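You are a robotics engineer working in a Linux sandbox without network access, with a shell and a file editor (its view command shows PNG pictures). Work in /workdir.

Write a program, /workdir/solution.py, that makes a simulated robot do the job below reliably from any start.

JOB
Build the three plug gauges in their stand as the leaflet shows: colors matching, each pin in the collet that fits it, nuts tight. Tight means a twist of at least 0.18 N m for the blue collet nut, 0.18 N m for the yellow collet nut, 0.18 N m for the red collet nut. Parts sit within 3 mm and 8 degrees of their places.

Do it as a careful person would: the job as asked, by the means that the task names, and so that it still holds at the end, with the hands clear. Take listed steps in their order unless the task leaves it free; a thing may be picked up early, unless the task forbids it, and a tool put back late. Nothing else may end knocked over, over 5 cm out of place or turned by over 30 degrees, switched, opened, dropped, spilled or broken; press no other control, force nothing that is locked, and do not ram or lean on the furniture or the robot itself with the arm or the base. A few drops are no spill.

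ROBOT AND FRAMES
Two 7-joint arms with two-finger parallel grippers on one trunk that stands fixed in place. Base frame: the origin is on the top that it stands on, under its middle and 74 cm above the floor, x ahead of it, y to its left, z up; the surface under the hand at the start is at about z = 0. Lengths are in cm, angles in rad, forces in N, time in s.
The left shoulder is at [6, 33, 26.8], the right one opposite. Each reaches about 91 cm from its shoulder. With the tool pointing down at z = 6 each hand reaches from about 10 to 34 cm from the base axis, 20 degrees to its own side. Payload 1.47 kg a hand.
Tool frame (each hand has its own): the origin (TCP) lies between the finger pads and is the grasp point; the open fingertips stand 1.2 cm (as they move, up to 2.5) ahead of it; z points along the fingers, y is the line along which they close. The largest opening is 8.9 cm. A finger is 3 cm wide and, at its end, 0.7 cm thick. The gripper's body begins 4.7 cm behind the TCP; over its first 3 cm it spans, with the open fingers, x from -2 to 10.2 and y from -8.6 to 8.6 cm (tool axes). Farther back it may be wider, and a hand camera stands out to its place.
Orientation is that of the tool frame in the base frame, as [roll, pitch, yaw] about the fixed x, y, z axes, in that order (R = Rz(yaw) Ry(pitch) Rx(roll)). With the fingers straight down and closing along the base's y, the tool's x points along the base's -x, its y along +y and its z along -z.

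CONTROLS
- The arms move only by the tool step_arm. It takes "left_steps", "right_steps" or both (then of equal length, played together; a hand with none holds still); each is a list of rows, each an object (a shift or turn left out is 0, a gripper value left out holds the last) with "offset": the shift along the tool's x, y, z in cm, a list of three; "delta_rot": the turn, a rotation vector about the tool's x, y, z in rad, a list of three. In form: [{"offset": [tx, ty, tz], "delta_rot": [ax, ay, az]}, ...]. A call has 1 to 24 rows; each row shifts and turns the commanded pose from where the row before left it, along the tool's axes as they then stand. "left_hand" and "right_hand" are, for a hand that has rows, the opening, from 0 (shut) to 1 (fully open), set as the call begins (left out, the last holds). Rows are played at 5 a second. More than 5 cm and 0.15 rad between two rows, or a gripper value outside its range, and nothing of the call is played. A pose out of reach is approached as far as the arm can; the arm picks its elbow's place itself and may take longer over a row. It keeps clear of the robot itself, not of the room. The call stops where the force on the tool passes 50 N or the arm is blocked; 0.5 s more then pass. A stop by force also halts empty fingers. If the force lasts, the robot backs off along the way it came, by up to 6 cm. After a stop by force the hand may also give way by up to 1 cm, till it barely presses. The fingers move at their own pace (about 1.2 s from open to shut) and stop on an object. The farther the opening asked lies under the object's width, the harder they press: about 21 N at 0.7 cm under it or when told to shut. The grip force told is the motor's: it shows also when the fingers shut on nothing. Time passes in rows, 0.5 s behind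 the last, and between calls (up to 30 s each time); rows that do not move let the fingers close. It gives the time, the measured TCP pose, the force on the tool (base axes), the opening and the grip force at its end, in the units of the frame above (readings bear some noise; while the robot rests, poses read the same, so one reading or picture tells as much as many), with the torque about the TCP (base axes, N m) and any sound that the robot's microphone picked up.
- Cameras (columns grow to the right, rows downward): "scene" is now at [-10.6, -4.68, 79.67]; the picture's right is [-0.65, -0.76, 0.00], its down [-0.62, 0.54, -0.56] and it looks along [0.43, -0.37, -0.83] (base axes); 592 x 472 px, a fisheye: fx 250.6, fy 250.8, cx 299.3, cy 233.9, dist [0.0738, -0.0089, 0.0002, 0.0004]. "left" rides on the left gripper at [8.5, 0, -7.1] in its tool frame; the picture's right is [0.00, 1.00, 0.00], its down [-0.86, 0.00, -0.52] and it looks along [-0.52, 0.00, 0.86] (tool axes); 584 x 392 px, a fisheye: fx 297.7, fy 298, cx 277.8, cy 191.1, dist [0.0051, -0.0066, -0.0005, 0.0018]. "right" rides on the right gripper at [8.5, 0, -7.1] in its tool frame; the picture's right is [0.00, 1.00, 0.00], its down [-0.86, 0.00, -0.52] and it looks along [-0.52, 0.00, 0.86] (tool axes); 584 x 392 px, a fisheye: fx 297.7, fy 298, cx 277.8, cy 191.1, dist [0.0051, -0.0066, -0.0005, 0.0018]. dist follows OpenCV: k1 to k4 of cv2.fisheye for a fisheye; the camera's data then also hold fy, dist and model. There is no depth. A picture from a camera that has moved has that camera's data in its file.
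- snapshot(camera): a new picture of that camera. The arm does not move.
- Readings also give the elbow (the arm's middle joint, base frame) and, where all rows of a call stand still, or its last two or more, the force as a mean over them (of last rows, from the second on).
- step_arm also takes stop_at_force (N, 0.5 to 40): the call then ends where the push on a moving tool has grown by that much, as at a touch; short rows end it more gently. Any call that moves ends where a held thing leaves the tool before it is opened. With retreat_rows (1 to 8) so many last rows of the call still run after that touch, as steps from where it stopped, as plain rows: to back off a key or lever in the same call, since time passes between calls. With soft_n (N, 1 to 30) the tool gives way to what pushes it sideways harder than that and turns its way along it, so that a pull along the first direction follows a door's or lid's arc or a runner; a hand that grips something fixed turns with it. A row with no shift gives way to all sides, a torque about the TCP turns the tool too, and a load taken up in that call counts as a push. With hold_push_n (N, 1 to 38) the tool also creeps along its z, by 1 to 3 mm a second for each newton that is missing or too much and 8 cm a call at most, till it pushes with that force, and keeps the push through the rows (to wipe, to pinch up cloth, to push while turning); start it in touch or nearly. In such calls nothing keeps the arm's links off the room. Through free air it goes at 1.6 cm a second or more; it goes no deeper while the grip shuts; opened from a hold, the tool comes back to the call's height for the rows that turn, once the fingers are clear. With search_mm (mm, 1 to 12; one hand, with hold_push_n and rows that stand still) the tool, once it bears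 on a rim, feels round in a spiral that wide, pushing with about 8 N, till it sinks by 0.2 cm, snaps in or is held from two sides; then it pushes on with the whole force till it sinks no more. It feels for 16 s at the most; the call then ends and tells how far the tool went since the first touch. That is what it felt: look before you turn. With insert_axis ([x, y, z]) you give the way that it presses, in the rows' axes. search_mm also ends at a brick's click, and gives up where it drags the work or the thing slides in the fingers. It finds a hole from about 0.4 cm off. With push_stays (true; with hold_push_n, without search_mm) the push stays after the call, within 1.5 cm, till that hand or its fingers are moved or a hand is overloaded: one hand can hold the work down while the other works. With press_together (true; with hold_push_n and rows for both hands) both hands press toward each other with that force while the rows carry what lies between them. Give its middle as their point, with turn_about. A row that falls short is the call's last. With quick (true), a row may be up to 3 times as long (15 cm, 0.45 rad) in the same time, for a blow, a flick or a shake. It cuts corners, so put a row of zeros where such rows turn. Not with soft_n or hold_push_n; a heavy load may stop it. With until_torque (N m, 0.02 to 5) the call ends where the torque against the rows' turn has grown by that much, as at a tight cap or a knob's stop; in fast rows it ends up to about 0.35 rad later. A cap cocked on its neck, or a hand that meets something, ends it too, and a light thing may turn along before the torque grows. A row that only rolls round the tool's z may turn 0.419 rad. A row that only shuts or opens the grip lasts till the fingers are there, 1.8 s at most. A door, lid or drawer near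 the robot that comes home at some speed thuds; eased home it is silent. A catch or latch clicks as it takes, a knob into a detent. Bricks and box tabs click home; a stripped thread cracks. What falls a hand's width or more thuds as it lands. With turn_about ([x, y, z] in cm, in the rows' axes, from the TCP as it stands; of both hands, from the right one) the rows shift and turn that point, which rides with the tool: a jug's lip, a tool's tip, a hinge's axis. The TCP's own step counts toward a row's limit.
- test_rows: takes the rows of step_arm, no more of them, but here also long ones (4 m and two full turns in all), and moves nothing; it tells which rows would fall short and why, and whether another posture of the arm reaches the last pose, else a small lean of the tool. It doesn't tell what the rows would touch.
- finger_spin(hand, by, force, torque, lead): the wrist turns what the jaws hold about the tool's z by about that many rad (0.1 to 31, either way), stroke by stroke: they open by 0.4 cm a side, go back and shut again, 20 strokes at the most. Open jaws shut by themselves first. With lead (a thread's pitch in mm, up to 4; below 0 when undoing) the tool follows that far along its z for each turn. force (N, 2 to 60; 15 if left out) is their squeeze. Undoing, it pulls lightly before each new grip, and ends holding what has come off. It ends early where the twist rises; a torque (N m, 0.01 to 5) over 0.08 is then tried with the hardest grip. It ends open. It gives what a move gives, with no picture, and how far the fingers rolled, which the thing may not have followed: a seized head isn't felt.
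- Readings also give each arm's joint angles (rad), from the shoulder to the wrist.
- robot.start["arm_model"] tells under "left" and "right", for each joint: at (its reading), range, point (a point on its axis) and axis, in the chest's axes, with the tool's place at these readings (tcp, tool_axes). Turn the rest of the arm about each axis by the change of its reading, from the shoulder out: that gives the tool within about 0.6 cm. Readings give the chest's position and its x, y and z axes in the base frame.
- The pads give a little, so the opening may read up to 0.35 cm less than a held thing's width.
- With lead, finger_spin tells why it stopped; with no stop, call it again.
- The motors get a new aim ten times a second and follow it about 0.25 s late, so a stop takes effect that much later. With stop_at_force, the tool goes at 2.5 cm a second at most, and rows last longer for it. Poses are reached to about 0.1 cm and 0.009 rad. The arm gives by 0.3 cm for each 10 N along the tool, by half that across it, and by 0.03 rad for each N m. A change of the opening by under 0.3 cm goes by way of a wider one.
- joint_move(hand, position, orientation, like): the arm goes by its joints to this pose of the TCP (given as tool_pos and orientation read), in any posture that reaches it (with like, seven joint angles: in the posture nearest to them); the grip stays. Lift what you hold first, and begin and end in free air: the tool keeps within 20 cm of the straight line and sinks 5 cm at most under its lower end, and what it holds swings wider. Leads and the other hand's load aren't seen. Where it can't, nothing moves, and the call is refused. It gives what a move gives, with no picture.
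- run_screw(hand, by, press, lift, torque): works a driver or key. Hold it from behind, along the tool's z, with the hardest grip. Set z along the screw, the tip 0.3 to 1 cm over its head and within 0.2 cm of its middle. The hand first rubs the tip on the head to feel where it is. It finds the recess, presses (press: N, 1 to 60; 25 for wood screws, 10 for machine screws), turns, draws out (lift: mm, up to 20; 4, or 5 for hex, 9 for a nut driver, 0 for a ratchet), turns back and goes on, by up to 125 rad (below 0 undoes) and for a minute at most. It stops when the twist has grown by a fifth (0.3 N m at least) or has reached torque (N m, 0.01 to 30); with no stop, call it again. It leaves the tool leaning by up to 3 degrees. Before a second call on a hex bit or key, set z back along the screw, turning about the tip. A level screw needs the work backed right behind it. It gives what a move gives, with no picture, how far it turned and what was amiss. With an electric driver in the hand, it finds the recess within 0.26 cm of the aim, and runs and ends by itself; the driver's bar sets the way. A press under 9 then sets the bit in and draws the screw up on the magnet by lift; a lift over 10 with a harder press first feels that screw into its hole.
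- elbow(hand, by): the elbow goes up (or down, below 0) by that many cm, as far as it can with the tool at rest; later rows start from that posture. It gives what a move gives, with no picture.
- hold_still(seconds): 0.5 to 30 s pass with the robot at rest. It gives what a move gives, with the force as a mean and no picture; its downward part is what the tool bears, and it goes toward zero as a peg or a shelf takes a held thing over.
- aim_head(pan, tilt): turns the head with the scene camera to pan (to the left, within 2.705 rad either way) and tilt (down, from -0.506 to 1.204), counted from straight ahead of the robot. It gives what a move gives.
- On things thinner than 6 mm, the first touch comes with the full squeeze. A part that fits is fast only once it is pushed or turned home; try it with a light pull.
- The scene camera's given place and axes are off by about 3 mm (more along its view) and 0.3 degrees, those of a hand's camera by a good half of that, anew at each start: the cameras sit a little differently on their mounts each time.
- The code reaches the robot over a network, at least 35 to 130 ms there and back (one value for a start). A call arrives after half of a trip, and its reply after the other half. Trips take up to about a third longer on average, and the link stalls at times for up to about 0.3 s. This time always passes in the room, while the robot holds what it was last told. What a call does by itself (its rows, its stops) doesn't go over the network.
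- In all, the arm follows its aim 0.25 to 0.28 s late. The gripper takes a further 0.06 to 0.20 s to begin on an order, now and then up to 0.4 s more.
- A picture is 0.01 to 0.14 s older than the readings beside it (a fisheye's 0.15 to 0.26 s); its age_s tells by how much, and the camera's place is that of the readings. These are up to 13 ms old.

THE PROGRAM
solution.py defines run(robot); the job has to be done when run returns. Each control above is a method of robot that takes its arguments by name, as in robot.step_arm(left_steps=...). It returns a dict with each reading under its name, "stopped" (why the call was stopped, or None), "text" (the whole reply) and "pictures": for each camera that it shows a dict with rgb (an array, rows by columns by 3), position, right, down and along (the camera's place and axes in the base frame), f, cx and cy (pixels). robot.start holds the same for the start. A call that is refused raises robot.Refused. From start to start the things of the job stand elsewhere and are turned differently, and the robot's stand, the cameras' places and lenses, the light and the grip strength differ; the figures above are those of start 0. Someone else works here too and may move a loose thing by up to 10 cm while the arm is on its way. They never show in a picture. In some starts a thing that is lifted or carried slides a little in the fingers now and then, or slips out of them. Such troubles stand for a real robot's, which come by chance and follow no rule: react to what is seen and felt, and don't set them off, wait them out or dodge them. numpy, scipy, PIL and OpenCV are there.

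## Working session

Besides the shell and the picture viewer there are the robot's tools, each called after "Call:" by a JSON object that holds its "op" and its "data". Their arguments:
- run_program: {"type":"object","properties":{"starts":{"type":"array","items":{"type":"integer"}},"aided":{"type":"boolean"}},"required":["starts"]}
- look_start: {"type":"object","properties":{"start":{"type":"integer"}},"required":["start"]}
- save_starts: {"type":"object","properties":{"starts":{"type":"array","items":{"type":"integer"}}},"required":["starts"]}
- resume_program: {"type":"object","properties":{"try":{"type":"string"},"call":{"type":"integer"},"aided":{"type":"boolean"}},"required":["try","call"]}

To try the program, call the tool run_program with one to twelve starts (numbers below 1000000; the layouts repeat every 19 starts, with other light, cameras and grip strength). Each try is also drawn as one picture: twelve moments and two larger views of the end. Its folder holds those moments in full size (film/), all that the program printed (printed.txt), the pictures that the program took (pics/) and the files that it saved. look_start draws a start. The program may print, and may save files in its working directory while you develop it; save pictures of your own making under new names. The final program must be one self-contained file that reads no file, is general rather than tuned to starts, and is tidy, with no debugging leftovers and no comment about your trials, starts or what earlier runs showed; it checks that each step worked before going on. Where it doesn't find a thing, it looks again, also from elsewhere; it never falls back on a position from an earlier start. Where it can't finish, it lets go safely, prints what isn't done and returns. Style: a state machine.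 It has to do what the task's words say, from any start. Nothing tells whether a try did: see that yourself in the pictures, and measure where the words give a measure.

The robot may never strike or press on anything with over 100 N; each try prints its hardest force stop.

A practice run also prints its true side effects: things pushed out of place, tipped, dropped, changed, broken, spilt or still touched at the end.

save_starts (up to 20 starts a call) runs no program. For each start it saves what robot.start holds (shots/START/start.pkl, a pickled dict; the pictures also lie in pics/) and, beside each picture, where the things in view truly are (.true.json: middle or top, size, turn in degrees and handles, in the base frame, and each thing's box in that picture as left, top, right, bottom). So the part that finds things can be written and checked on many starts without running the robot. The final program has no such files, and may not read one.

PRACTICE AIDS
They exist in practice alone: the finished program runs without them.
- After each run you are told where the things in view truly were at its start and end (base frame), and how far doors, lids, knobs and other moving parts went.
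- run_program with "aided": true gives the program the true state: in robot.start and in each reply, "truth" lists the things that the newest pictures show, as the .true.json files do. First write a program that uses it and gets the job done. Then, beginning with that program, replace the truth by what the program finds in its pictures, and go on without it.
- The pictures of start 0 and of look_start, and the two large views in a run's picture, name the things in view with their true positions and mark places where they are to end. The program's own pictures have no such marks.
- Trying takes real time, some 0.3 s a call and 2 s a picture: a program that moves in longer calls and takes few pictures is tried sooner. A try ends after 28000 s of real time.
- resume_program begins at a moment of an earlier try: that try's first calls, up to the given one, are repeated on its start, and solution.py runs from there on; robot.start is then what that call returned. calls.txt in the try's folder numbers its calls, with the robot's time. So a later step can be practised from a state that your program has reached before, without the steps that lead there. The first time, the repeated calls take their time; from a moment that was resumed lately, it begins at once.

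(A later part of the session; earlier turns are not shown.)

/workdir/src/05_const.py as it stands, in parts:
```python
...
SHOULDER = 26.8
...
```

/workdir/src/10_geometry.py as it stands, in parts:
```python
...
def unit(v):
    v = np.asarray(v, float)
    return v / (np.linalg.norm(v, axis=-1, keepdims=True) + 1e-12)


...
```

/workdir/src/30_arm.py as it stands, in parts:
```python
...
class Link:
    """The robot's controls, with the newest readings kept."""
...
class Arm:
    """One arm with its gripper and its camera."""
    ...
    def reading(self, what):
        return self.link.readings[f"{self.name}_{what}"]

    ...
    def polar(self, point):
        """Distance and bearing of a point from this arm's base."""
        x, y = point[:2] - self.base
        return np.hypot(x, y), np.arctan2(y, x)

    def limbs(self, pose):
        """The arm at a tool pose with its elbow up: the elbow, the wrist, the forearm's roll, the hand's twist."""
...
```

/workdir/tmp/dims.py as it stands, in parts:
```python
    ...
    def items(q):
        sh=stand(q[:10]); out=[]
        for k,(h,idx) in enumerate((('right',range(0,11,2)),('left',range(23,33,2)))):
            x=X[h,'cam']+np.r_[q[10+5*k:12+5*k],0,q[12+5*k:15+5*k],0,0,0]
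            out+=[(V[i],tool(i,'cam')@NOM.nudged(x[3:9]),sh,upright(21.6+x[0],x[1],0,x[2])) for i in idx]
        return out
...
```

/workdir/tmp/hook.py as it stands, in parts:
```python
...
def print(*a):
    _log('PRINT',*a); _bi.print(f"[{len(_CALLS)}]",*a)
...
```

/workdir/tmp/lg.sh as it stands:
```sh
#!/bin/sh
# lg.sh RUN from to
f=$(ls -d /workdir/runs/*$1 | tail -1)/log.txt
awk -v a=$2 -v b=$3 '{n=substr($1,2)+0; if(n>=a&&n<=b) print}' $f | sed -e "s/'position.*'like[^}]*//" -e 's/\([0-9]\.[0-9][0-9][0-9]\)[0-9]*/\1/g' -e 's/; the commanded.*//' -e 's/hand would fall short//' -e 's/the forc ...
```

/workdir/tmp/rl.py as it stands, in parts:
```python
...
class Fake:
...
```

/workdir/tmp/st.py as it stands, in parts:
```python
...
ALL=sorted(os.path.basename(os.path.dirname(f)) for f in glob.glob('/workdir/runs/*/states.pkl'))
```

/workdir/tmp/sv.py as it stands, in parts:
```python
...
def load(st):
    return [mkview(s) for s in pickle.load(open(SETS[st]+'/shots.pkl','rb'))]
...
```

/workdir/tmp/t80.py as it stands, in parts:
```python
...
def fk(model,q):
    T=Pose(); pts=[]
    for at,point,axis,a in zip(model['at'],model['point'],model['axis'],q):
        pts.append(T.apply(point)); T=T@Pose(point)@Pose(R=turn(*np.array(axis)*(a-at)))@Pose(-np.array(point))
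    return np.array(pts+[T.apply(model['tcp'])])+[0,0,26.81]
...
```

```bash
cd /workdir && cat > tmp/t81.py <<'EOF'
__name__='x'
exec(open('/workdir/tmp/t80.py').read())
rows=[]
for run in ALL:
    R=Run(run); link=Link(Fake(R)); arms=[Arm(link,n) for n in('left','right')]; M=link.robot.start['arm_model']
    for i,c in enumerate(R.calls):
        if c[0]=='step_arm' and isinstance(c[2],dict):
            link.readings=c[2]
            for a in arms:
                if a.name+'_steps' in c[1]:
                    P=a.pose; q=a.reading('joint angles'); e,w,roll,tw=a.limbs(P)
                    hinge=unit(np.cross([0,0,1],w-[*a.base,SHOULDER]))*-1
                    f=unit(w-e-0.22*np.cross(hinge,w-e)); bend=np.arccos(f@P.R[:,2])
                    rows.append((run,i+1,a.name,q[5],q[4],bend,roll,P.lean,np.linalg.norm(fk(M[a.name],q)[4]-w),np.linalg.norm(np.array(a.reading('elbow'))-e),a.polar(P.p)[0],P.p[2],'hardest' in c[2]['text']))
    del R
pickle.dump(rows,open('/workdir/tmp/t81.pkl','wb'))
EOF
python3 tmp/t81.py && python3 - <<'EOF'
import pickle,numpy as np,collections
np.set_printoptions(precision=2,suppress=True,linewidth=200)
D=pickle.load(open('/workdir/tmp/t81.pkl','rb')); A=np.array([d[3:] for d in D],float)
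print(len(A)); print('j6 j5 bend roll lean dwrist delbow r z'); print(np.percentile(A[:,:9],[0,0.1,1,5,50,95,99,99.9,100],axis=0))
for lo,hi in((-2,0),(0,.15),(.15,.3),(.3,.45),(.45,.6),(.6,1),(1,4)):
    m=(A[:,2]>lo)&(A[:,2]<=hi); 
    if m.any(): print('bend',lo,hi,m.sum(),'j6<0',(A[m,0]<0).sum(),'wrist err>4',(A[m,5]>4).sum(),'lean small',(np.abs(A[m,4])<.1).sum())
G=collections.OrderedDict()
for d in D:
    if d[3]<0.05 or d[8]>6: G.setdefault((d[0],d[2],d[1]//30),[]).append(d)
for k,v in G.items():
    d=max(v,key=lambda d:d[8]); print(k[0],k[1],d[1],len(v),np.array(d[3:12]))
print('hardest',sorted({d[0] for d in D if d[12]}))
EOF
```

```text
33083
j6 j5 bend roll lean dwrist delbow r z
[[-1.46 -1.85  0.02  0.   -1.59  0.    0.02 10.38  1.6 ]
 [ 0.22 -1.57  0.28  0.   -1.31  0.01  0.06 11.11  2.29]
 [ 0.41 -1.13  0.4   0.   -0.7   0.03  0.16 14.25  2.76]
 [ 0.58 -0.55  0.54  0.   -0.26  0.08  0.37 19.81  3.64]
 [ 1.06  0.19  0.97  0.01  0.    1.74  7.16 31.19 16.8 ]
 [ 1.82  0.89  1.82  0.46  0.45  5.42 25.3  53.05 36.1 ]
 [ 1.95  1.16  1.85  1.15  1.05  7.71 39.07 61.71 36.25]
 [ 2.26  1.51  2.27  1.61  1.33 10.69 46.21 66.74 36.43]
 [ 2.55  1.97  2.63  2.99  1.47 15.25 50.48 79.63 42.49]]
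bend 0 0.15 8 j6<0 0 wrist err>4 4 lean small 0
bend 0.15 0.3 33 j6<0 0 wrist err>4 14 lean small 0
bend 0.3 0.45 744 j6<0 0 wrist err>4 151 lean small 609
bend 0.45 0.6 2362 j6<0 5 wrist err>4 488 lean small 2163
bend 0.6 1 14748 j6<0 0 wrist err>4 2108 lean small 13213
bend 1 4 15188 j6<0 4 wrist err>4 2076 lean small 5677
016_start47 left 284 1 [ 1.81 -0.32  1.82  0.33  0.45  6.7  30.77 27.06 36.13]
016_start47 right 459 1 [ 1.82 -0.33  1.82  0.32  0.45  6.86 30.96 27.02 36.16]
017_start38 left 40 2 [ 2.16 -0.64  1.82  0.32  0.45 10.49 45.06 26.91 36.21]
017_start38 right 56 2 [ 1.56  0.93  1.03  0.    0.    6.18 31.77 22.   14.05]
017_start38 right 501 1 [ 1.77 -0.25  1.81  0.32  0.45  6.02 27.35 27.15 35.92]
017_start39 right 83 1 [ 1.81 -0.32  1.82  0.32  0.45  6.79 30.49 27.06 36.13]
017_start39 right 276 1 [ 1.92 -0.46  1.82  0.33  0.45  8.32 37.12 27.14 36.23]
017_start39 left 371 1 [ 2.21 -0.66  1.83  0.33  0.45 10.74 46.2  26.82 36.42]
017_start39 left 396 2 [ 1.84  0.73  1.38  0.09 -0.25  7.34 37.36 15.8  15.69]
017_start39 left 517 1 [ 1.88 -0.41  1.82  0.32  0.45  7.71 34.72 26.87 36.02]
017_start39 right 625 1 [ 1.86 -0.39  1.83  0.33  0.45  7.55 34.05 26.87 36.34]
017_start39 left 652 1 [ 1.98 -0.52  1.82  0.33  0.45  8.85 39.1  27.34 36.51]
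017_start39 right 655 3 [ 1.94  0.67  1.48  0.    0.    7.2  36.39 21.   27.27]
017_start39 left 1017 5 [ 1.93  0.97  1.16  0.   -0.    7.56 41.19 21.88 17.09]
017_start39 left 1026 2 [ 2.25 -0.69  1.81  0.32  0.45 10.95 47.08 27.02 35.68]
017_start39 left 1078 6 [ 1.22 -1.35  0.78  1.01  0.64  9.46 39.25 18.61  2.91]
017_start39 left 1080 3 [ 1.22 -1.35  0.78  1.01  0.64  9.46 39.25 18.61  2.91]
017_start39 left 1128 2 [ 2.09 -0.59  1.82  0.32  0.46  9.85 43.02 27.03 35.99]
017_start39 right 1215 1 [ 1.83 -0.37  1.81  0.33  0.45  7.2  32.75 27.13 35.94]
017_start46 left 39 1 [ 1.94 -0.49  1.81  0.33  0.45  8.61 38.13 27.04 35.86]
017_start46 right 55 2 [ 1.48  1.02  0.89  0.   -0.    6.29 32.47 27.74 13.96]
017_start46 right 287 11 [ 1.78 -0.93  1.14  0.01 -0.01  6.97 37.32 25.77 19.48]
017_start46 right 309 12 [ 1.46 -1.08  0.84  0.01  0.01  6.3  32.63 34.75 14.07]
017_start46 right 356 9 [ 1.42 -1.27  0.61  0.    0.    6.68 35.21 26.67  7.39]
017_start46 right 388 9 [ 1.49 -1.5   0.45  0.01 -0.    6.85 38.32 37.99  2.8 ]
017_start46 right 390 7 [ 1.53 -1.41  0.56  0.01 -0.    6.77 37.71 38.07  6.22]
017_start46 right 430 12 [ 1.07 -1.31  0.4   0.01 -0.01  6.59 28.85 30.18  2.9 ]
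017_start46 right 477 6 [ 1.91 -0.66  1.51  0.19 -0.5   8.42 41.44 12.77 15.11]
017_start46 right 483 20 [ 2.08 -1.28  0.91  0.27 -0.5   8.63 49.54 12.54  2.97]
017_start46 right 514 1 [ 2.2  -0.66  1.81  0.32  0.45 10.78 46.   26.76 35.78]
017_start49 right 40 2 [ 1.89 -0.43  1.82  0.33  0.45  8.04 36.25 26.69 35.78]
017_start49 left 129 1 [ 1.78 -0.27  1.82  0.33  0.46  6.28 28.63 26.99 35.85]
017_start52 right 39 2 [ 2.   -0.53  1.82  0.32  0.45  9.01 39.79 27.15 36.03]
017_start52 left 56 2 [ 1.68  1.07  0.94  0.    0.    6.8  37.49 25.25 13.97]
017_start52 left 305 1 [ 1.79 -0.29  1.81  0.33  0.45  6.42 29.29 27.16 35.95]
017_start52 right 482 1 [ 1.9  -0.44  1.82  0.32  0.45  8.03 36.01 27.02 35.94]
017_start52 right 596 9 [ 1.82 -0.33  1.82  0.32  0.45  6.9  31.42 26.99 36.06]
017_start54 left 40 2 [ 2.15 -0.63  1.82  0.33  0.45 10.35 44.85 26.72 36.13]
017_start54 right 55 2 [ 1.56  0.93  1.03  0.01  0.01  6.11 31.67 21.96 13.94]
017_start54 left 74 10 [ 1.56  1.34  0.68  0.01  0.01  6.61 36.36 41.27  9.41]
017_start54 right 117 3 [ 1.75  0.89  1.16  0.   -0.    6.78 35.99 22.75 18.19]
017_start54 right 121 3 [ 1.67  1.07  0.94  0.    0.    6.71 36.34 22.8  12.57]
017_start54 right 470 1 [ 1.81 -0.31  1.82  0.33  0.45  6.69 30.61 27.15 36.05]
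017_start54 right 538 2 [ 1.74  0.84  1.21  0.    0.    6.65 35.08 23.29 19.92]
017_start54 right 644 1 [ 1.78 -0.27  1.82  0.32  0.45  6.34 28.9  26.92 35.98]
018_start59 left 38 2 [ 2.04 -0.56  1.82  0.33  0.46  9.5  42.09 26.79 36.06]
018_start59 right 231 1 [ 1.8  -0.32  1.81  0.33  0.46  6.86 30.89 27.11 35.78]
018_start59 left 371 1 [ 1.76 -0.24  1.81  0.33  0.46  6.07 27.62 27.01 35.87]
018_start59 right 671 1 [ 1.84 -0.37  1.82  0.32  0.45  7.34 32.65 27.15 36.02]
018_start59 right 713 2 [ 1.65  0.79  1.22  0.01  0.01  6.05 31.06 19.92 16.87]
018_start59 left 766 2 [ 1.68  1.13  0.93  0.01 -0.    6.69 36.47 35.33 17.23]
018_start59 right 956 2 [ 1.75  0.85  1.21  0.   -0.    6.6  34.74 20.04 16.93]
018_start59 left 1123 2 [ 1.79 -0.28  1.82  0.33  0.45  6.4  28.93 27.04 36.17]
018_start59 right 1206 2 [ 1.67  0.8   1.22  0.01 -0.01  6.09 31.29 19.9  16.92]
018_start59 left 1258 2 [ 1.69  1.13  0.94  0.01 -0.01  6.64 36.72 35.65 17.37]
018_start59 right 1482 1 [ 1.78 -0.25  1.82  0.32  0.45  6.1  27.47 27.08 35.93]
018_start60 left 39 2 [ 1.84 -0.36  1.82  0.33  0.46  7.21 32.46 26.99 36.08]
018_start60 right 58 1 [ 1.77 -0.25  1.81  0.33  0.45  6.11 27.75 26.86 35.98]
018_start60 left 160 2 [ 1.71  0.82  1.23  0.    0.    6.35 33.18 19.67 16.94]
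018_start60 left 243 4 [ 2.   -0.53  1.82  0.32  0.45  9.05 39.83 26.81 36.17]
018_start60 right 248 2 [ 1.96  1.32  0.96  0.   -0.    6.97 40.68 41.54 18.27]
018_start60 left 317 1 [ 1.83 -0.36  1.81  0.32  0.45  7.2  32.3  27.17 36.07]
018_start60 right 1044 9 [ 1.53  1.    0.94  0.01  0.01  6.35 33.11 25.32 14.08]
018_start60 right 1050 1 [ 1.62  0.85  1.13  0.01  0.01  6.31 32.58 25.26 19.19]
018_start60 right 1181 1 [ 1.78 -0.27  1.82  0.33  0.45  6.35 28.9  27.12 36.27]
018_start60 right 1504 1 [ 1.81 -0.32  1.81  0.32  0.45  6.83 30.89 27.01 35.96]
018_start60 right 1664 1 [ 1.8  -0.32  1.81  0.32  0.45  6.69 30.45 27.02 35.73]
018_start60 right 1741 1 [ 1.82 -0.34  1.82  0.32  0.45  6.91 31.17 27.04 35.88]
018_start60 right 1815 1 [ 1.81 -0.34  1.81  0.33  0.45  6.93 31.28 27.1  35.94]
018_start61 right 39 2 [ 1.86 -0.39  1.82  0.32  0.45  7.41 33.35 27.24 36.21]
018_start61 right 565 9 [ 1.14  1.36  0.38  0.   -0.    6.74 31.24 29.84  2.79]
018_start61 right 570 1 [ 1.22  1.24  0.53  0.01 -0.    6.39 30.76 29.7   6.16]
018_start61 right 607 5 [ 2.05 -0.66  1.67  0.34  0.37 10.42 48.08 23.26 33.42]
018_start61 right 646 2 [ 1.63  0.83  1.16  0.01  0.01  6.13 31.88 21.54 16.99]
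018_start61 right 740 3 [ 1.78  1.03  1.03  0.    0.    7.09 39.   26.84 17.27]
018_start61 right 750 1 [ 1.5   0.94  0.99  0.   -0.    6.11 31.14 29.26 17.08]
018_start61 left 795 2 [ 2.2  -0.66  1.82  0.33  0.45 10.69 46.   26.67 36.09]
018_start61 right 846 1 [ 1.84 -0.39  1.8   0.33  0.45  7.39 33.58 27.13 35.7 ]
018_start61 right 911 1 [ 1.78 -0.26  1.82  0.32  0.45  6.18 27.96 26.94 36.01]
018_start62 left 39 2 [ 2.03 -0.56  1.82  0.33  0.46  9.37 41.13 27.14 36.06]
018_start62 right 345 11 [ 0.36  0.93  0.47  1.12  0.5   9.74 24.16 49.41  2.99]
018_start62 left 619 2 [ 2.2  -0.65  1.82  0.32  0.45 10.67 45.95 26.87 36.13]
018_start62 right 714 4 [ 1.92  0.7   1.45  0.01  0.01  7.17 36.23 21.98 26.85]
018_start62 right 720 1 [ 1.83 -0.35  1.82  0.32  0.45  7.1  32.   26.84 36.1 ]
018_start62 right 867 1 [ 1.78 -0.29  1.81  0.33  0.45  6.46 29.36 27.09 36.  ]
018_start63 left 40 2 [ 1.85 -0.39  1.81  0.33  0.46  7.48 34.06 27.02 35.72]
018_start63 left 257 1 [ 2.24 -0.68  1.82  0.33  0.45 11.   46.68 27.01 36.05]
018_start63 right 1162 1 [ 1.84 -0.36  1.82  0.33  0.45  7.23 32.45 27.1  36.17]
018_start64 left 39 2 [ 1.95 -0.49  1.82  0.33  0.45  8.54 38.17 27.15 35.87]
018_start64 right 124 1 [ 2.1  -0.61  1.82  0.32  0.45  9.97 43.36 26.94 36.2 ]
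018_start64 left 254 1 [ 2.13 -0.62  1.82  0.32  0.45 10.12 44.09 26.96 35.99]
018_start64 left 1055 5 [ 1.87  1.22  0.92  0.    0.    7.23 41.23 35.15 16.91]
018_start64 right 1122 4 [ 1.91  1.19  0.95  0.    0.    7.44 42.37 31.77 17.02]
018_start64 right 1194 4 [ 1.79  1.13  0.95  0.    0.    7.09 39.77 31.81 17.06]
018_start64 right 1200 1 [ 1.66  0.97  1.08  0.   -0.    6.22 32.68 36.25 21.96]
018_start64 right 1259 1 [ 1.96  1.21  0.95  0.    0.    7.53 43.64 31.75 16.87]
018_start64 right 1260 4 [ 1.95  1.21  0.95  0.   -0.    7.5  43.65 31.74 16.9 ]
018_start64 left 1326 5 [ 1.96  1.26  0.93  0.   -0.    7.39 43.11 35.17 17.15]
018_start64 right 1392 5 [ 1.93  1.21  0.93  0.    0.    7.44 43.29 31.93 16.7 ]
018_start64 left 1457 5 [ 1.99  1.28  0.92  0.   -0.    7.41 43.56 35.28 16.9 ]
018_start64 right 1523 4 [ 1.94  1.2   0.95  0.01  0.01  7.47 43.1  32.1  16.88]
018_start64 right 1530 1 [ 1.83  1.07  1.08  0.   -0.    6.84 37.83 36.24 22.  ]
018_start64 left 1589 1 [ 1.96  1.26  0.92  0.    0.    7.38 43.13 35.23 17.1 ]
018_start64 left 1592 2 [ 2.    1.15  1.08  0.    0.    7.45 41.97 35.19 21.94]
018_start64 right 1696 1 [ 1.78 -0.25  1.82  0.32  0.45  6.11 27.7  27.07 35.99]
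018_start67 left 40 2 [ 1.88 -0.41  1.82  0.32  0.45  7.87 34.96 26.79 36.07]
018_start67 left 326 1 [ 2.16 -0.64  1.82  0.32  0.45 10.34 44.94 27.12 36.02]
018_start67 right 412 1 [ 1.89 -0.43  1.82  0.32  0.45  7.9  35.52 27.05 36.03]
018_start67 left 424 2 [ 1.68  0.8   1.23  0.    0.    6.18 31.98 19.71 16.98]
018_start67 left 465 2 [ 1.71  0.82  1.22  0.   -0.    6.31 32.84 19.69 16.85]
018_start67 left 544 2 [ 1.71  0.82  1.23  0.    0.    6.34 32.79 19.8  17.05]
018_start67 left 585 2 [ 1.71  0.82  1.23  0.    0.    6.37 33.11 19.79 17.07]
018_start67 left 628 2 [ 1.72  0.82  1.23  0.    0.    6.36 32.99 19.63 16.99]
018_start67 left 709 2 [ 1.72  0.82  1.23  0.    0.    6.34 33.14 19.71 16.96]
018_start67 right 1021 2 [ 1.88 -0.43  1.81  0.32  0.45  7.87 35.1  27.15 35.89]
018_start69 left 40 2 [ 1.88 -0.42  1.81  0.32  0.45  7.92 35.3  26.74 35.8 ]
018_start69 right 1039 12 [ 1.57 -1.35  0.63  0.39  0.24  8.38 43.22 23.63  4.82]
018_start69 right 1054 16 [ 1.93 -0.93  1.2   0.01  0.01  7.52 40.56 20.48 17.12]
018_start69 right 1125 14 [ 1.48 -1.1   0.83  0.    0.    6.35 33.07 34.8  14.13]
018_start69 right 1232 1 [ 1.92 -0.46  1.82  0.33  0.45  8.28 37.07 27.03 36.14]
018_start69 right 1326 1 [ 1.84 -0.38  1.81  0.33  0.45  7.37 33.27 27.21 35.88]
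018_start69 left 1343 2 [ 2.23 -0.68  1.82  0.33  0.45 10.94 46.53 27.02 36.09]
018_start69 right 1390 1 [ 1.8  -0.3   1.82  0.32  0.45  6.6  29.93 26.81 35.85]
019_start60 left 39 2 [ 1.82 -0.36  1.81  0.33  0.45  7.11 32.35 27.11 35.89]
019_start60 right 58 1 [ 1.77 -0.25  1.82  0.33  0.46  6.12 27.96 26.87 35.96]
019_start60 left 178 8 [ 0.26  0.27  0.77  1.3   0.74  7.44 25.06 38.03  2.97]
019_start60 left 180 3 [ 0.26  0.27  0.77  1.3   0.75  7.42 25.3  38.01  2.96]
019_start60 left 234 11 [ 1.06  0.88  0.85  0.56  0.5   7.73 32.24 33.55  2.92]
019_start60 left 269 1 [ 1.69  0.8   1.23  0.    0.    6.21 31.78 19.69 17.1 ]
019_start60 left 270 1 [ 1.69  0.8   1.23  0.    0.    6.17 31.81 19.69 17.1 ]
019_start60 right 377 2 [ 2.14 -0.63  1.82  0.33  0.45 10.3  44.54 27.03 36.11]
019_start60 left 389 1 [ 1.72  0.82  1.23  0.   -0.    6.37 33.25 19.67 17.09]
019_start60 left 390 1 [ 1.72  0.82  1.23  0.    0.    6.4  33.27 19.68 17.1 ]
019_start60 right 923 3 [ 2.18 -0.66  1.57  0.01 -0.    9.05 44.05 14.87 22.04]
019_start60 right 945 1 [ 2.   -0.53  1.82  0.33  0.45  9.05 40.06 27.06 36.09]
019_start60 left 949 2 [ 1.58  1.07  0.93  0.   -0.    6.41 33.57 35.8  17.01]
019_start60 left 1000 4 [ 2.19 -0.66  1.57  0.    0.    9.2  44.69 14.85 22.2 ]
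019_start60 left 1403 2 [ 1.67  1.13  0.92  0.   -0.    6.66 36.59 35.58 16.97]
019_start60 right 1730 2 [ 1.89  0.9   1.26  0.   -0.    6.97 37.05 17.5  14.99]
019_start60 right 1749 14 [ 1.9  -1.16  0.99  0.   -0.    7.41 41.76 32.16 18.07]
019_start60 right 1797 1 [ 1.81 -0.32  1.82  0.33  0.45  6.86 30.67 27.03 36.07]
019_start60 right 1864 2 [ 1.6   0.84  1.13  0.    0.01  6.18 31.35 22.7  17.05]
019_start60 right 1945 2 [ 1.59  0.84  1.12  0.   -0.    6.07 31.39 22.78 17.07]
019_start60 right 2026 2 [ 1.6   0.85  1.12  0.   -0.    6.07 31.56 22.64 17.01]
019_start60 right 2109 2 [ 1.59  0.85  1.12  0.    0.01  6.11 31.73 22.75 16.89]
019_start60 right 2215 9 [ 0.38  0.45  0.62  1.05  0.58  7.05 20.26 54.47  3.76]
019_start60 right 2222 2 [ 2.11 -0.61  1.82  0.33  0.45  9.98 43.37 27.09 36.33]
019_start63 left 40 2 [ 1.85 -0.39  1.81  0.32  0.45  7.45 33.68 27.12 35.83]
019_start63 right 796 1 [ 1.84 -0.37  1.81  0.32  0.45  7.22 32.3  27.17 35.94]
019_start64 left 39 2 [ 1.96 -0.5   1.82  0.32  0.45  8.69 38.36 27.12 36.09]
019_start64 right 139 1 [ 2.14 -0.64  1.81  0.33  0.45 10.31 44.63 26.97 35.78]
019_start64 left 178 4 [ 1.3   1.27  0.55  0.   -0.    6.61 33.17 31.28  6.62]
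019_start64 left 180 1 [ 1.54  0.94  1.01  0.   -0.    6.1  31.63 31.26 18.61]
019_start64 right 280 2 [ 1.93 -0.47  1.82  0.32  0.45  8.46 37.72 26.79 36.04]
019_start64 left 291 1 [ 1.61  0.84  1.14  0.01 -0.    6.07 30.9  21.99 16.99]
019_start64 right 571 1 [ 1.8  -0.3   1.82  0.32  0.45  6.56 29.69 27.19 36.21]
019_start64 right 736 4 [ 2.21 -0.66  1.57  0.01  0.    9.26 44.83 14.78 22.12]
019_start64 right 771 1 [ 1.83 -0.35  1.81  0.32  0.45  7.08 32.05 27.15 35.86]
019_start64 left 774 2 [ 1.52  1.03  0.93  0.   -0.    6.22 32.3  35.72 17.16]
019_start64 left 815 4 [ 2.2  -0.68  1.56  0.    0.    9.25 44.9  15.06 21.96]
019_start64 right 964 2 [ 2.07 -0.59  1.82  0.32  0.45  9.71 42.67 27.02 36.06]
019_start64 right 1017 3 [ 2.19 -0.66  1.58  0.   -0.01  9.16 44.49 14.65 21.99]
019_start64 right 1038 1 [ 2.   -0.53  1.82  0.33  0.46  9.11 39.96 26.95 36.06]
019_start64 left 1042 2 [ 1.52  1.03  0.92  0.    0.    6.23 32.27 35.67 17.24]
019_start64 right 1245 2 [ 2.08 -0.59  1.82  0.32  0.45  9.71 42.38 27.15 36.14]
019_start64 right 1284 5 [ 2.16 -1.01  1.18  0.01  0.01  8.46 46.7  21.19 17.12]
019_start64 right 1308 3 [ 2.21 -0.67  1.81  0.33  0.45 10.85 46.05 27.16 36.  ]
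019_start64 left 1311 2 [ 1.68  1.13  0.92  0.    0.    6.69 36.91 35.53 16.85]
019_start64 right 1677 1 [ 1.8  -0.29  1.82  0.32  0.45  6.64 29.7  26.94 36.08]
019_start67 left 40 2 [ 1.88 -0.41  1.82  0.33  0.45  7.88 35.   26.73 36.03]
019_start67 right 179 1 [ 1.11  0.96  0.74  0.31  0.25  6.83 29.49 31.26 14.93]
019_start67 right 180 4 [ 1.11  0.96  0.74  0.31  0.25  6.85 29.49 31.28 14.95]
019_start67 right 214 2 [ 2.22 -0.67  1.82  0.33  0.45 10.79 46.53 26.78 36.11]
019_start67 left 226 11 [-0.01  0.85  0.6   1.65  0.75 11.42 24.95 48.91  2.99]
019_start67 left 337 1 [ 1.85 -0.39  1.82  0.32  0.45  7.51 33.56 26.98 36.12]
019_start67 right 592 14 [ 0.87 -0.7   1.27  1.1   1.08  9.3  41.75 33.82 13.45]
019_start67 right 655 1 [ 2.17 -0.65  1.82  0.33  0.45 10.4  45.24 27.23 36.11]
< truncated lines 195-255 >
...19_start76 right 57 2 [ 1.56  0.93  1.03  0.   -0.    6.12 31.81 22.02 13.98]
019_start76 left 516 1 [ 1.89 -0.43  1.82  0.33  0.45  8.02 35.84 26.77 36.15]
020_start60 left 39 2 [ 1.83 -0.36  1.81  0.32  0.45  7.23 32.5  26.96 36.04]
020_start60 right 58 1 [ 1.76 -0.24  1.81  0.33  0.45  6.01 27.4  27.01 35.8 ]
020_start60 left 410 2 [ 1.74  0.83  1.23  0.    0.    6.5  33.79 19.57 16.98]
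020_start60 right 755 1 [ 2.2  -0.66  1.82  0.33  0.45 10.77 46.23 26.84 35.88]
020_start60 right 988 1 [ 1.78 -0.27  1.81  0.32  0.45  6.24 28.35 26.92 35.89]
020_start64 left 39 2 [ 1.94 -0.49  1.81  0.33  0.46  8.6  38.73 27.02 35.68]
020_start64 right 117 1 [ 2.16 -0.64  1.82  0.32  0.45 10.36 44.97 27.05 35.93]
020_start64 left 238 1 [ 2.13 -0.62  1.82  0.32  0.45 10.09 43.89 26.96 36.35]
020_start64 left 261 2 [ 1.95  1.08  1.05  0.    0.    7.68 43.16 25.4  16.91]
020_start64 left 388 2 [ 2.08 -0.59  1.82  0.32  0.45  9.79 42.67 27.03 36.28]
020_start64 right 777 1 [ 1.81 -0.32  1.81  0.32  0.45  6.76 30.61 27.2  36.07]
020_start70 right 41 2 [ 1.88 -0.41  1.82  0.33  0.45  7.84 35.22 26.68 35.98]
020_start70 right 684 1 [ 2.23 -0.67  1.82  0.33  0.45 10.95 46.48 26.98 36.16]
020_start70 left 728 2 [ 1.82 -0.35  1.81  0.32  0.45  7.07 32.05 26.92 35.99]
020_start70 right 748 4 [ 0.21 -0.21  0.92  1.64  1.08  6.69 25.57 65.53  2.78]
020_start70 right 751 3 [ 0.23 -0.19  0.91  1.6   1.08  6.73 25.55 65.45  6.49]
020_start70 left 1128 1 [ 1.95 -0.49  1.82  0.32  0.45  8.56 38.45 27.03 36.13]
020_start72 right 40 2 [ 1.79 -0.29  1.81  0.32  0.45  6.48 29.67 26.97 35.85]
020_start72 left 59 1 [ 1.7  -0.26  1.75  0.35  0.44  6.14 28.93 26.02 34.92]
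020_start72 left 60 1 [ 1.77 -0.27  1.81  0.33  0.45  6.31 28.93 26.73 35.81]
020_start72 left 161 2 [ 1.78 -0.28  1.81  0.33  0.45  6.44 28.83 27.18 35.89]
020_start72 right 209 1 [ 1.67  1.06  0.96  0.   -0.    6.75 36.76 30.51 16.87]
020_start72 right 210 4 [ 1.67  1.06  0.96  0.   -0.    6.77 36.76 30.5  16.88]
020_start72 right 246 1 [ 1.8  -0.31  1.81  0.33  0.45  6.66 30.04 27.12 35.97]
020_start72 right 305 5 [ 1.89  1.24  0.92  0.    0.    7.24 41.69 35.99 17.02]
020_start72 right 372 5 [ 1.98  1.29  0.91  0.   -0.    7.34 43.21 35.86 16.69]
020_start72 left 446 2 [ 1.91  1.17  0.96  0.   -0.    7.41 42.72 30.99 16.94]
020_start72 left 518 2 [ 1.82  1.12  0.97  0.    0.    7.21 40.67 30.65 17.42]
020_start72 left 588 2 [ 1.82  1.13  0.96  0.    0.    7.25 40.52 30.8  16.89]
020_start72 left 658 2 [ 1.82  1.13  0.96  0.    0.    7.24 40.66 30.61 17.12]
020_start72 left 729 2 [ 1.81  1.13  0.96  0.   -0.    7.15 40.46 30.82 17.07]
020_start72 right 1725 1 [ 2.07 -0.58  1.82  0.33  0.45  9.73 42.51 26.93 36.14]
020_start73 left 41 2 [ 2.18 -0.65  1.81  0.32  0.45 10.49 45.68 27.05 35.64]
020_start73 right 57 2 [ 1.56  0.94  1.03  0.   -0.    6.1  31.76 22.01 13.94]
020_start73 left 74 11 [ 1.51  1.42  0.57  0.01  0.    6.61 36.87 41.22  6.18]
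020_start73 right 221 1 [ 1.95 -0.5   1.81  0.33  0.45  8.72 38.51 27.09 36.05]
020_start73 left 411 1 [ 1.91 -0.46  1.81  0.33  0.45  8.34 37.17 26.91 35.76]
020_start73 right 800 7 [ 1.74  0.77  1.28  0.    0.    6.45 33.49 21.97 20.93]
020_start73 right 1039 1 [ 1.78 -0.27  1.81  0.32  0.45  6.3  28.39 27.05 35.76]
020_start77 left 203 5 [ 1.96  1.    1.13  0.   -0.    7.66 42.4  24.11 18.23]
020_start77 left 233 1 [ 1.85 -0.38  1.82  0.32  0.45  7.53 33.77 26.75 35.88]
020_start77 left 325 2 [ 1.82  0.72  1.38  0.09 -0.25  7.26 36.61 16.08 15.82]
020_start77 left 427 1 [ 1.92 -0.45  1.83  0.33  0.45  8.28 37.04 26.77 36.31]
020_start77 right 591 1 [ 1.86 -0.39  1.82  0.32  0.45  7.52 33.91 26.88 36.12]
020_start77 right 711 10 [ 2.09 -0.6   1.82  0.32  0.45  9.77 42.82 27.1  36.19]
020_start77 left 832 1 [ 2.16 -0.65  1.81  0.33  0.45 10.49 45.07 27.04 35.94]
020_start78 left 40 2 [ 2.03 -0.56  1.82  0.33  0.46  9.41 41.95 26.63 35.83]
020_start78 left 176 9 [ 1.19  1.29  0.71  0.82  0.5   9.87 41.55 39.04  2.93]
020_start78 left 182 6 [ 1.2   1.29  0.71  0.82  0.5   9.89 41.54 39.03  2.95]
020_start78 right 506 4 [ 1.65  0.85  1.15  0.   -0.    6.3  32.72 22.72 17.8 ]
020_start78 right 511 3 [ 1.55  1.01  0.95  0.   -0.    6.27 32.89 22.82 12.74]
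020_start78 right 704 1 [ 1.81 -0.31  1.82  0.32  0.45  6.72 30.38 27.06 36.09]
020_start78 right 899 1 [ 1.77 -0.25  1.82  0.33  0.45  6.16 27.81 27.16 36.04]
020_start79 left 39 2 [ 1.91 -0.47  1.81  0.33  0.45  8.31 37.16 26.94 35.68]
020_start79 right 173 2 [ 1.63  0.96  1.03  0.    0.    6.52 34.26 23.4  15.16]
020_start79 left 208 2 [ 1.65  0.82  1.18  0.01  0.01  6.24 31.93 21.01 16.98]
020_start79 left 210 1 [ 1.72  0.76  1.29  0.    0.    6.1  30.96 18.09 16.89]
020_start79 left 271 2 [ 1.88 -0.42  1.82  0.32  0.45  7.88 35.13 27.16 36.04]
020_start79 right 380 1 [ 1.79 -0.29  1.81  0.33  0.45  6.51 29.74 26.98 36.01]
020_start79 left 649 1 [ 1.97 -0.5   1.82  0.32  0.45  8.78 39.07 26.92 36.1 ]
021_start80 right 39 2 [ 1.87 -0.41  1.82  0.33  0.45  7.79 34.95 26.79 35.95]
021_start80 left 306 1 [ 1.95  0.41  1.73  0.   -0.    6.27 29.3  15.6  31.78]
021_start80 right 431 2 [ 2.06 -0.58  1.82  0.33  0.45  9.69 42.17 26.96 36.06]
021_start80 right 489 1 [ 1.78 -0.26  1.82  0.33  0.45  6.24 28.23 26.99 36.22]
021_start80 left 526 1 [ 1.83 -0.37  1.81  0.33  0.45  7.24 32.71 27.17 35.9 ]
021_start80 left 765 6 [ 1.52 -1.15  0.78  0.   -0.    6.62 35.4  28.67 11.66]
021_start80 left 795 1 [ 2.23 -0.67  1.83  0.32  0.46 10.83 46.39 26.93 36.04]
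021_start80 left 923 2 [ 1.58  1.07  0.92  0.    0.    6.39 34.03 35.58 17.15]
021_start80 right 999 2 [ 1.87 -0.41  1.82  0.33  0.45  7.73 34.23 27.04 35.95]
021_start80 right 1233 2 [ 1.87 -0.4   1.82  0.32  0.45  7.67 34.23 26.96 36.09]
021_start80 right 1467 2 [ 1.87 -0.41  1.82  0.32  0.45  7.78 34.74 27.06 36.05]
021_start80 right 1674 1 [ 1.76  0.87  1.2   0.    0.    6.71 34.9  20.47 17.  ]
021_start81 left 40 2 [ 2.03 -0.56  1.82  0.32  0.45  9.39 41.04 27.03 35.95]
021_start81 left 227 2 [ 0.61  0.52  0.85  1.01  0.75  6.86 23.6  61.65 14.97]
021_start81 left 288 1 [ 2.16 -0.64  1.82  0.33  0.45 10.48 45.26 26.84 36.02]
021_start81 right 346 1 [ 1.76 -0.25  1.81  0.33  0.46  6.08 27.57 26.94 35.77]
021_start81 right 582 2 [ 1.58  0.87  1.09  0.    0.    6.16 31.87 24.15 17.12]
021_start81 left 869 2 [ 1.84 -0.37  1.82  0.33  0.45  7.33 32.92 26.98 35.95]
021_start81 left 918 2 [ 2.19 -0.66  1.81  0.33  0.45 10.64 45.97 27.03 35.97]
021_start81 right 964 1 [ 1.78 -0.27  1.82  0.32  0.45  6.2  28.   27.05 35.98]
021_start82 left 40 2 [ 1.84 -0.37  1.82  0.33  0.45  7.25 32.77 27.38 36.07]
021_start82 left 296 1 [ 1.81 -0.34  1.81  0.32  0.45  6.9  31.39 27.1  35.73]
021_start82 left 327 2 [ 1.58  0.85  1.11  0.01  0.01  6.09 31.42 23.14 16.95]
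021_start82 left 410 2 [ 1.84 -0.37  1.82  0.32  0.45  7.3  32.46 27.14 35.94]
021_start82 right 643 1 [ 1.77 -0.26  1.81  0.33  0.45  6.11 27.94 27.23 35.81]
021_start82 right 817 2 [ 2.2  -0.65  1.82  0.33  0.46 10.77 46.35 26.67 36.07]
021_start83 left 41 2 [ 1.87 -0.41  1.82  0.32  0.45  7.85 35.08 26.86 36.02]
021_start83 right 132 1 [ 2.08 -0.59  1.81  0.32  0.45  9.86 43.03 26.85 35.76]
021_start83 left 218 3 [ 2.03  0.73  1.47  0.    0.01  7.92 39.93 22.   27.82]
021_start83 left 330 1 [ 1.78 -0.24  1.82  0.32  0.45  6.07 27.42 26.56 36.07]
021_start83 right 635 1 [ 1.85 -0.38  1.82  0.32  0.45  7.39 33.48 27.11 35.86]
021_start83 left 657 2 [ 1.6   1.08  0.93  0.   -0.    6.46 34.5  35.61 17.25]
021_start83 right 698 1 [ 2.   -0.55  1.81  0.33  0.46  9.16 40.41 27.24 35.87]
021_start83 right 866 1 [ 1.77 -0.24  1.82  0.32  0.45  6.   27.31 26.74 35.91]
021_start85 left 39 2 [ 1.83 -0.36  1.81  0.32  0.45  7.15 32.36 27.01 35.94]
021_start85 left 372 1 [ 1.78 -0.3   1.81  0.33  0.45  6.59 29.59 26.99 35.57]
021_start85 right 605 2 [ 1.83 -0.35  1.82  0.32  0.45  7.15 32.07 27.12 35.94]
021_start85 right 713 1 [ 1.77 -0.25  1.81  0.32  0.45  6.05 27.52 26.85 35.76]
021_start85 right 844 1 [ 1.79  0.88  1.2   0.    0.    6.78 36.24 20.5  17.12]
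021_start85 left 880 1 [ 2.03 -0.56  1.82  0.33  0.46  9.43 41.52 26.73 36.08]
021_start86 left 39 2 [ 1.88 -0.42  1.81  0.33  0.45  7.88 35.61 26.83 35.86]
021_start86 right 59 1 [ 1.78 -0.26  1.82  0.32  0.45  6.28 28.2  26.92 36.04]
021_start86 right 285 1 [ 1.9  -0.44  1.82  0.32  0.45  8.12 36.25 26.78 36.11]
021_start86 right 1362 2 [ 1.86 -0.4   1.82  0.32  0.45  7.59 33.87 27.16 36.03]
021_start88 left 40 2 [ 1.87 -0.41  1.82  0.33  0.45  7.82 34.92 26.87 36.03]
021_start88 right 238 7 [ 0.84  0.64  1.12  1.01  0.89  8.42 35.69 41.01 11.44]
021_start88 right 240 3 [ 0.85  0.64  1.13  1.    0.89  8.41 35.63 41.02 11.43]
021_start88 left 383 2 [ 2.22 -0.67  1.82  0.33  0.45 10.85 46.16 26.89 36.06]
021_start88 right 735 2 [ 1.84 -0.38  1.81  0.33  0.45  7.37 33.41 27.05 35.94]
021_start88 left 743 8 [ 0.3   0.49  0.67  1.26  0.75  7.91 22.61 60.21  7.92]
021_start88 left 750 2 [ 0.27  0.4   0.66  1.29  0.75  7.53 21.92 60.17  6.19]
021_start88 right 882 1 [ 1.78 -0.26  1.82  0.32  0.45  6.11 27.51 27.02 35.9 ]
023_start112 left 40 2 [ 2.03 -0.56  1.82  0.33  0.45  9.46 41.69 26.62 35.93]
023_start112 right 140 7 [ 1.2   1.23  0.54  0.    0.    6.37 30.07 28.27  6.19]
023_start112 right 480 1 [ 1.78 -0.27  1.81  0.32  0.45  6.22 28.4  26.86 35.86]
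023_start112 right 572 1 [ 1.77 -0.26  1.81  0.32  0.45  6.15 27.95 26.98 35.87]
023_start113 left 1 1 [ 1.78 -0.28  1.81  0.33  0.45  6.41 29.07 27.06 35.97]
023_start113 right 39 2 [ 1.87 -0.41  1.82  0.33  0.45  7.75 35.03 27.09 36.06]
023_start113 left 275 1 [ 1.9  -0.44  1.82  0.32  0.45  8.01 35.62 27.1  36.1 ]
023_start113 left 505 1 [ 1.81 -0.31  1.82  0.32  0.45  6.73 30.25 26.92 36.18]
023_start114 left 42 2 [ 2.13 -0.62  1.82  0.32  0.45 10.05 43.68 27.07 36.28]
023_start114 right 58 2 [ 1.56  0.93  1.04  0.    0.01  6.16 31.91 22.02 14.14]
023_start114 left 133 2 [ 1.96 -0.5   1.82  0.33  0.45  8.74 39.02 26.94 35.97]
023_start114 right 484 1 [ 1.78 -0.27  1.81  0.33  0.45  6.3  28.47 26.99 36.  ]
023_start115 right 129 1 [ 2.2  -0.66  1.81  0.32  0.45 10.72 45.99 27.09 35.89]
023_start115 left 186 7 [ 1.95  1.    1.13  0.   -0.    7.63 42.28 24.08 18.11]
023_start115 left 221 1 [ 1.85 -0.37  1.82  0.33  0.45  7.36 33.33 26.99 36.15]
023_start115 left 314 2 [ 1.84  0.72  1.39  0.09 -0.26  7.31 37.28 15.91 15.82]
023_start115 right 684 5 [ 1.48 -1.11  0.8   0.    0.    6.5  33.99 27.18 11.73]
023_start115 right 693 1 [ 1.91 -0.46  1.81  0.33  0.45  8.23 36.91 27.11 35.66]
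023_start116 left 40 2 [ 2.03 -0.56  1.82  0.33  0.45  9.54 41.62 26.59 35.9 ]
023_start116 left 245 2 [ 1.81 -0.32  1.82  0.33  0.45  6.93 30.99 26.63 35.7 ]
023_start116 right 406 2 [ 1.63  0.91  1.08  0.    0.    6.39 33.7  24.38 17.05]
023_start116 right 433 2 [ 1.62  0.89  1.1   0.    0.    6.32 32.86 24.25 17.29]
023_start116 left 450 1 [ 1.94 -0.48  1.82  0.32  0.45  8.53 37.68 27.1  36.31]
023_start116 right 504 1 [ 2.04 -0.56  1.82  0.33  0.45  9.48 41.48 27.04 36.1 ]
023_start116 left 526 2 [ 1.96 -0.5   1.82  0.32  0.45  8.64 38.67 27.04 36.06]
023_start116 left 583 4 [ 2.26 -0.65  1.59  0.    0.    9.67 46.48 14.43 22.03]
023_start116 right 618 1 [ 1.77 -0.26  1.82  0.32  0.45  6.18 27.88 27.03 35.91]
023_start116 right 686 2 [ 1.63  0.91  1.09  0.01 -0.01  6.36 33.54 24.1  17.05]
023_start116 right 711 2 [ 1.62  0.9   1.09  0.    0.    6.31 33.18 24.24 17.25]
023_start116 right 752 1 [ 2.02 -0.56  1.82  0.32  0.45  9.28 41.36 27.05 35.98]
023_start116 left 756 2 [ 1.66  1.12  0.93  0.   -0.    6.67 36.25 35.51 17.06]
023_start116 left 892 1 [ 1.77 -0.26  1.82  0.33  0.45  6.16 28.1  26.98 36.04]
023_start116 right 959 1 [ 1.63  0.91  1.08  0.    0.    6.39 33.63 24.19 16.98]
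023_start116 right 960 3 [ 1.63  0.91  1.08  0.    0.    6.4  33.63 24.19 16.97]
023_start116 left 1019 2 [ 1.66  1.11  0.93  0.    0.    6.6  36.23 35.4  17.21]
023_start116 left 1069 2 [ 1.86 -0.45  1.77  0.33  0.43  8.06 36.67 26.53 35.14]
023_start116 right 1330 1 [ 1.8  -0.3   1.82  0.32  0.45  6.66 30.   26.99 36.18]
023_start117 left 1 1 [ 1.78 -0.26  1.82  0.33  0.45  6.23 27.95 27.11 36.  ]
023_start117 left 40 2 [ 1.82 -0.34  1.82  0.33  0.45  7.14 32.35 26.69 35.92]
023_start117 right 145 2 [ 1.73  1.19  0.96  0.    0.    6.53 35.66 41.46 18.36]
023_start117 right 207 2 [ 1.73  1.1   0.96  0.    0.    6.98 38.17 31.59 17.12]
023_start117 right 221 17 [ 1.91  1.13  1.01  0.01  0.    7.47 42.32 30.24 18.09]
023_start117 right 460 4 [-1.41  1.56  1.11  1.44  1.12 15.25 15.17 55.91  9.41]
023_start117 right 489 3 [-0.95  0.24  0.48  2.98  1.12 15.21  8.39 60.57 11.98]
023_start117 left 554 2 [ 2.24 -0.67  1.82  0.32  0.45 10.9  46.43 26.99 36.26]
023_start117 left 800 1 [ 2.03  1.27  0.93  0.21 -0.17  6.52 41.66 32.91 17.1 ]
023_start118 right 40 2 [ 1.87 -0.41  1.82  0.33  0.45  7.73 34.64 27.01 35.92]
023_start118 left 101 5 [ 1.15  1.2   0.53  0.01  0.01  6.38 29.49 30.27  6.12]
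023_start118 left 265 1 [ 1.81 -0.32  1.82  0.32  0.45  6.82 30.59 26.84 35.99]
023_start118 right 397 2 [ 1.83 -0.36  1.82  0.33  0.45  7.23 32.56 27.05 35.95]
023_start118 left 474 1 [ 1.77 -0.24  1.82  0.32  0.45  6.03 27.36 27.02 35.96]
023_start118 right 519 1 [ 1.79 -0.28  1.82  0.32  0.45  6.31 28.56 27.1  36.  ]
023_start121 left 39 2 [ 1.95 -0.48  1.83  0.33  0.45  8.6  38.33 26.71 36.14]
023_start121 right 128 1 [ 2.21 -0.67  1.82  0.33  0.46 10.81 46.34 27.02 35.81]
023_start121 right 519 1 [ 1.79 -0.28  1.82  0.32  0.45  6.34 28.64 27.02 35.99]
023_start125 right 40 2 [ 1.86 -0.41  1.81  0.33  0.45  7.7  34.44 27.16 35.84]
023_start125 left 125 1 [ 1.78 -0.27  1.82  0.33  0.45  6.24 28.5  26.93 35.96]
023_start125 right 538 1 [ 1.77 -0.25  1.82  0.32  0.45  6.15 28.06 26.82 35.9 ]
023_start128 left 2 1 [ 1.81 -0.31  1.82  0.33  0.45  6.74 30.39 27.09 36.05]
023_start128 right 42 2 [ 1.93 -0.47  1.82  0.33  0.45  8.5  37.48 27.08 36.29]
023_start128 left 57 2 [ 1.66  1.07  0.93  0.   -0.    6.79 37.14 25.25 13.91]
023_start128 right 526 1 [ 1.9  -0.43  1.82  0.32  0.45  7.96 35.44 26.99 36.25]
023_start128 left 542 1 [ 1.78  1.14  0.97  0.16 -0.13  6.09 35.64 34.52 18.35]
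023_start128 left 589 1 [ 2.1  -0.61  1.81  0.32  0.45  9.97 43.32 27.13 35.88]
023_start133 left 41 2 [ 2.13 -0.62  1.82  0.33  0.46 10.16 44.64 26.87 35.87]
023_start133 right 56 2 [ 1.56  0.94  1.03  0.    0.    6.14 31.99 22.12 14.08]
023_start133 right 518 1 [ 1.77 -0.25  1.82  0.32  0.45  6.05 27.67 27.1  36.01]
023_start134 left 39 2 [ 1.81 -0.33  1.82  0.33  0.45  6.89 31.49 26.79 35.89]
023_start134 left 171 6 [ 1.97  1.01  1.13  0.   -0.    7.75 42.71 24.04 18.19]
023_start134 left 202 1 [ 1.79 -0.27  1.82  0.32  0.45  6.36 28.72 26.77 35.99]
023_start134 left 295 2 [ 1.84  0.73  1.38  0.08 -0.25  7.37 37.39 16.03 15.75]
023_start134 left 415 1 [ 1.86 -0.4   1.81  0.32  0.45  7.59 34.17 27.15 35.79]
023_start134 right 516 1 [ 1.85 -0.38  1.82  0.33  0.46  7.42 33.81 27.04 35.94]
hardest ['018_start60', '018_start63', '018_start64', '023_start117']
```

```bash
cd /workdir
W=200 tmp/lg.sh 023_start112 212 262 | grep -v "   fit\|best" | head -48
```

```text
[212]    step_arm {'stop_at_force': 6} [18.18, 7.7, 3.69] F [0.4, -0.6, 0.2] o 3.87 0.1  
[218]    step_arm {'right_hand': 0.0} [18.1, 7.79, 3.68] F [1.1, 0.1, 0.6] o 2.07 28.1  
[220] CARRY yellow collet right t=291.3
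[222]    true [18.2, 7.8, 4.8] -153.0 tilt 1 heldoff [ 0.03 -0.01  0.06]
[222]    hold [-0.   -0.03  3.7 ] lean -0.003 [0.79 0.79 0.46 0.3  0.25 0.26 0.15 0.15]
[224] INSERT yellow collet right t=296.7
[226]    true [26.6, -15.1, 15.6] -165.0 tilt 0 heldoff [ 0.03  0.03 -3.2 ]
[226] PRINT insert (yellow collet): it has slipped in the fingers
[226] RECOVER yellow collet right t=297.7
[227] CARRY yellow collet right t=299.1
[229]    true [26.5, -15.2, 18.7] -165.0 tilt 0 heldoff [ 0.01  0.07 -3.19]
[229] PRINT carry (yellow collet): it has slipped in the fingers
[229] RECOVER yellow collet right t=300.1
[230] CARRY yellow collet right t=301.6
[232]    true [26.5, -15.2, 22.1] -165.0 tilt 0 heldoff [ 0.06  0.08 -3.26]
[232] PRINT carry (yellow collet): it has slipped in the fingers
[232] RECOVER yellow collet right t=302.6
[233] SET_DOWN yellow collet right t=304.1
[237]    step_arm {'stop_at_force': 3} [22.0, 16.08, 3.56] F [-0.6, -0.1, -0.2] o 1.7 26.9  
[238]    step_arm {'right_hand': 0.393} [22.09, 16.08, 3.59] F [0.9, 0.0, 0.2] o 3.52 0.0  
[241] EXAMINE yellow collet right t=320.6
[246]    step_arm {'left_hand': 0.674} [17.0, 16.12, 17.0] F [0.0, -0.1, 0.1] o 6.0 0.1  
[248]    MOVED yellow collet [26.5, -15.2, 22.1] [22.1, 16.0, 1.5] 15.0 0
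[248]    true [22.1, 16.0, 1.5] 15.0 tilt 0 
[250]    step_arm {'left_hand': 0.674} [26.44, 15.9, 16.91] F [0.2, -0.3, 0.1] o 6.0 0.0  
[251]    step_arm {'left_hand': 0.674} [27.01, 15.92, 17.01] F [-0.4, -0.4, -0.1] o 6.0 0.0  
[253]    true [22.1, 16.0, 1.5] 15.0 tilt 0 
[255]    step_arm {'left_hand': 0.674} [21.99, 10.96, 17.04] F [0.0, 0.5, 0.2] o 6.0 0.1  
[257]    true [22.1, 16.0, 1.5] 15.0 tilt 0 
[257]    identify True [22.09 16.03  1.44] yaw 1 tilt 0
[257] APPROACH yellow collet left t=345.2
[260]    step_arm {'left_hand': 0.434} [22.14, 16.01, 15.77] F [0.3, -0.5, 0.0] o 3.88 0.0  
[260]    plan left [22.09 16.03  3.71] yaw -3.12 lean 0.00 hold [0.   0.   3.71] 0.00 cpu 0.6
[262]    true [22.1, 16.0, 1.5] 15.0 tilt 0 
[262]    refine 0.946 [22.1  16.    1.44] yaw 1 tilt 0
```

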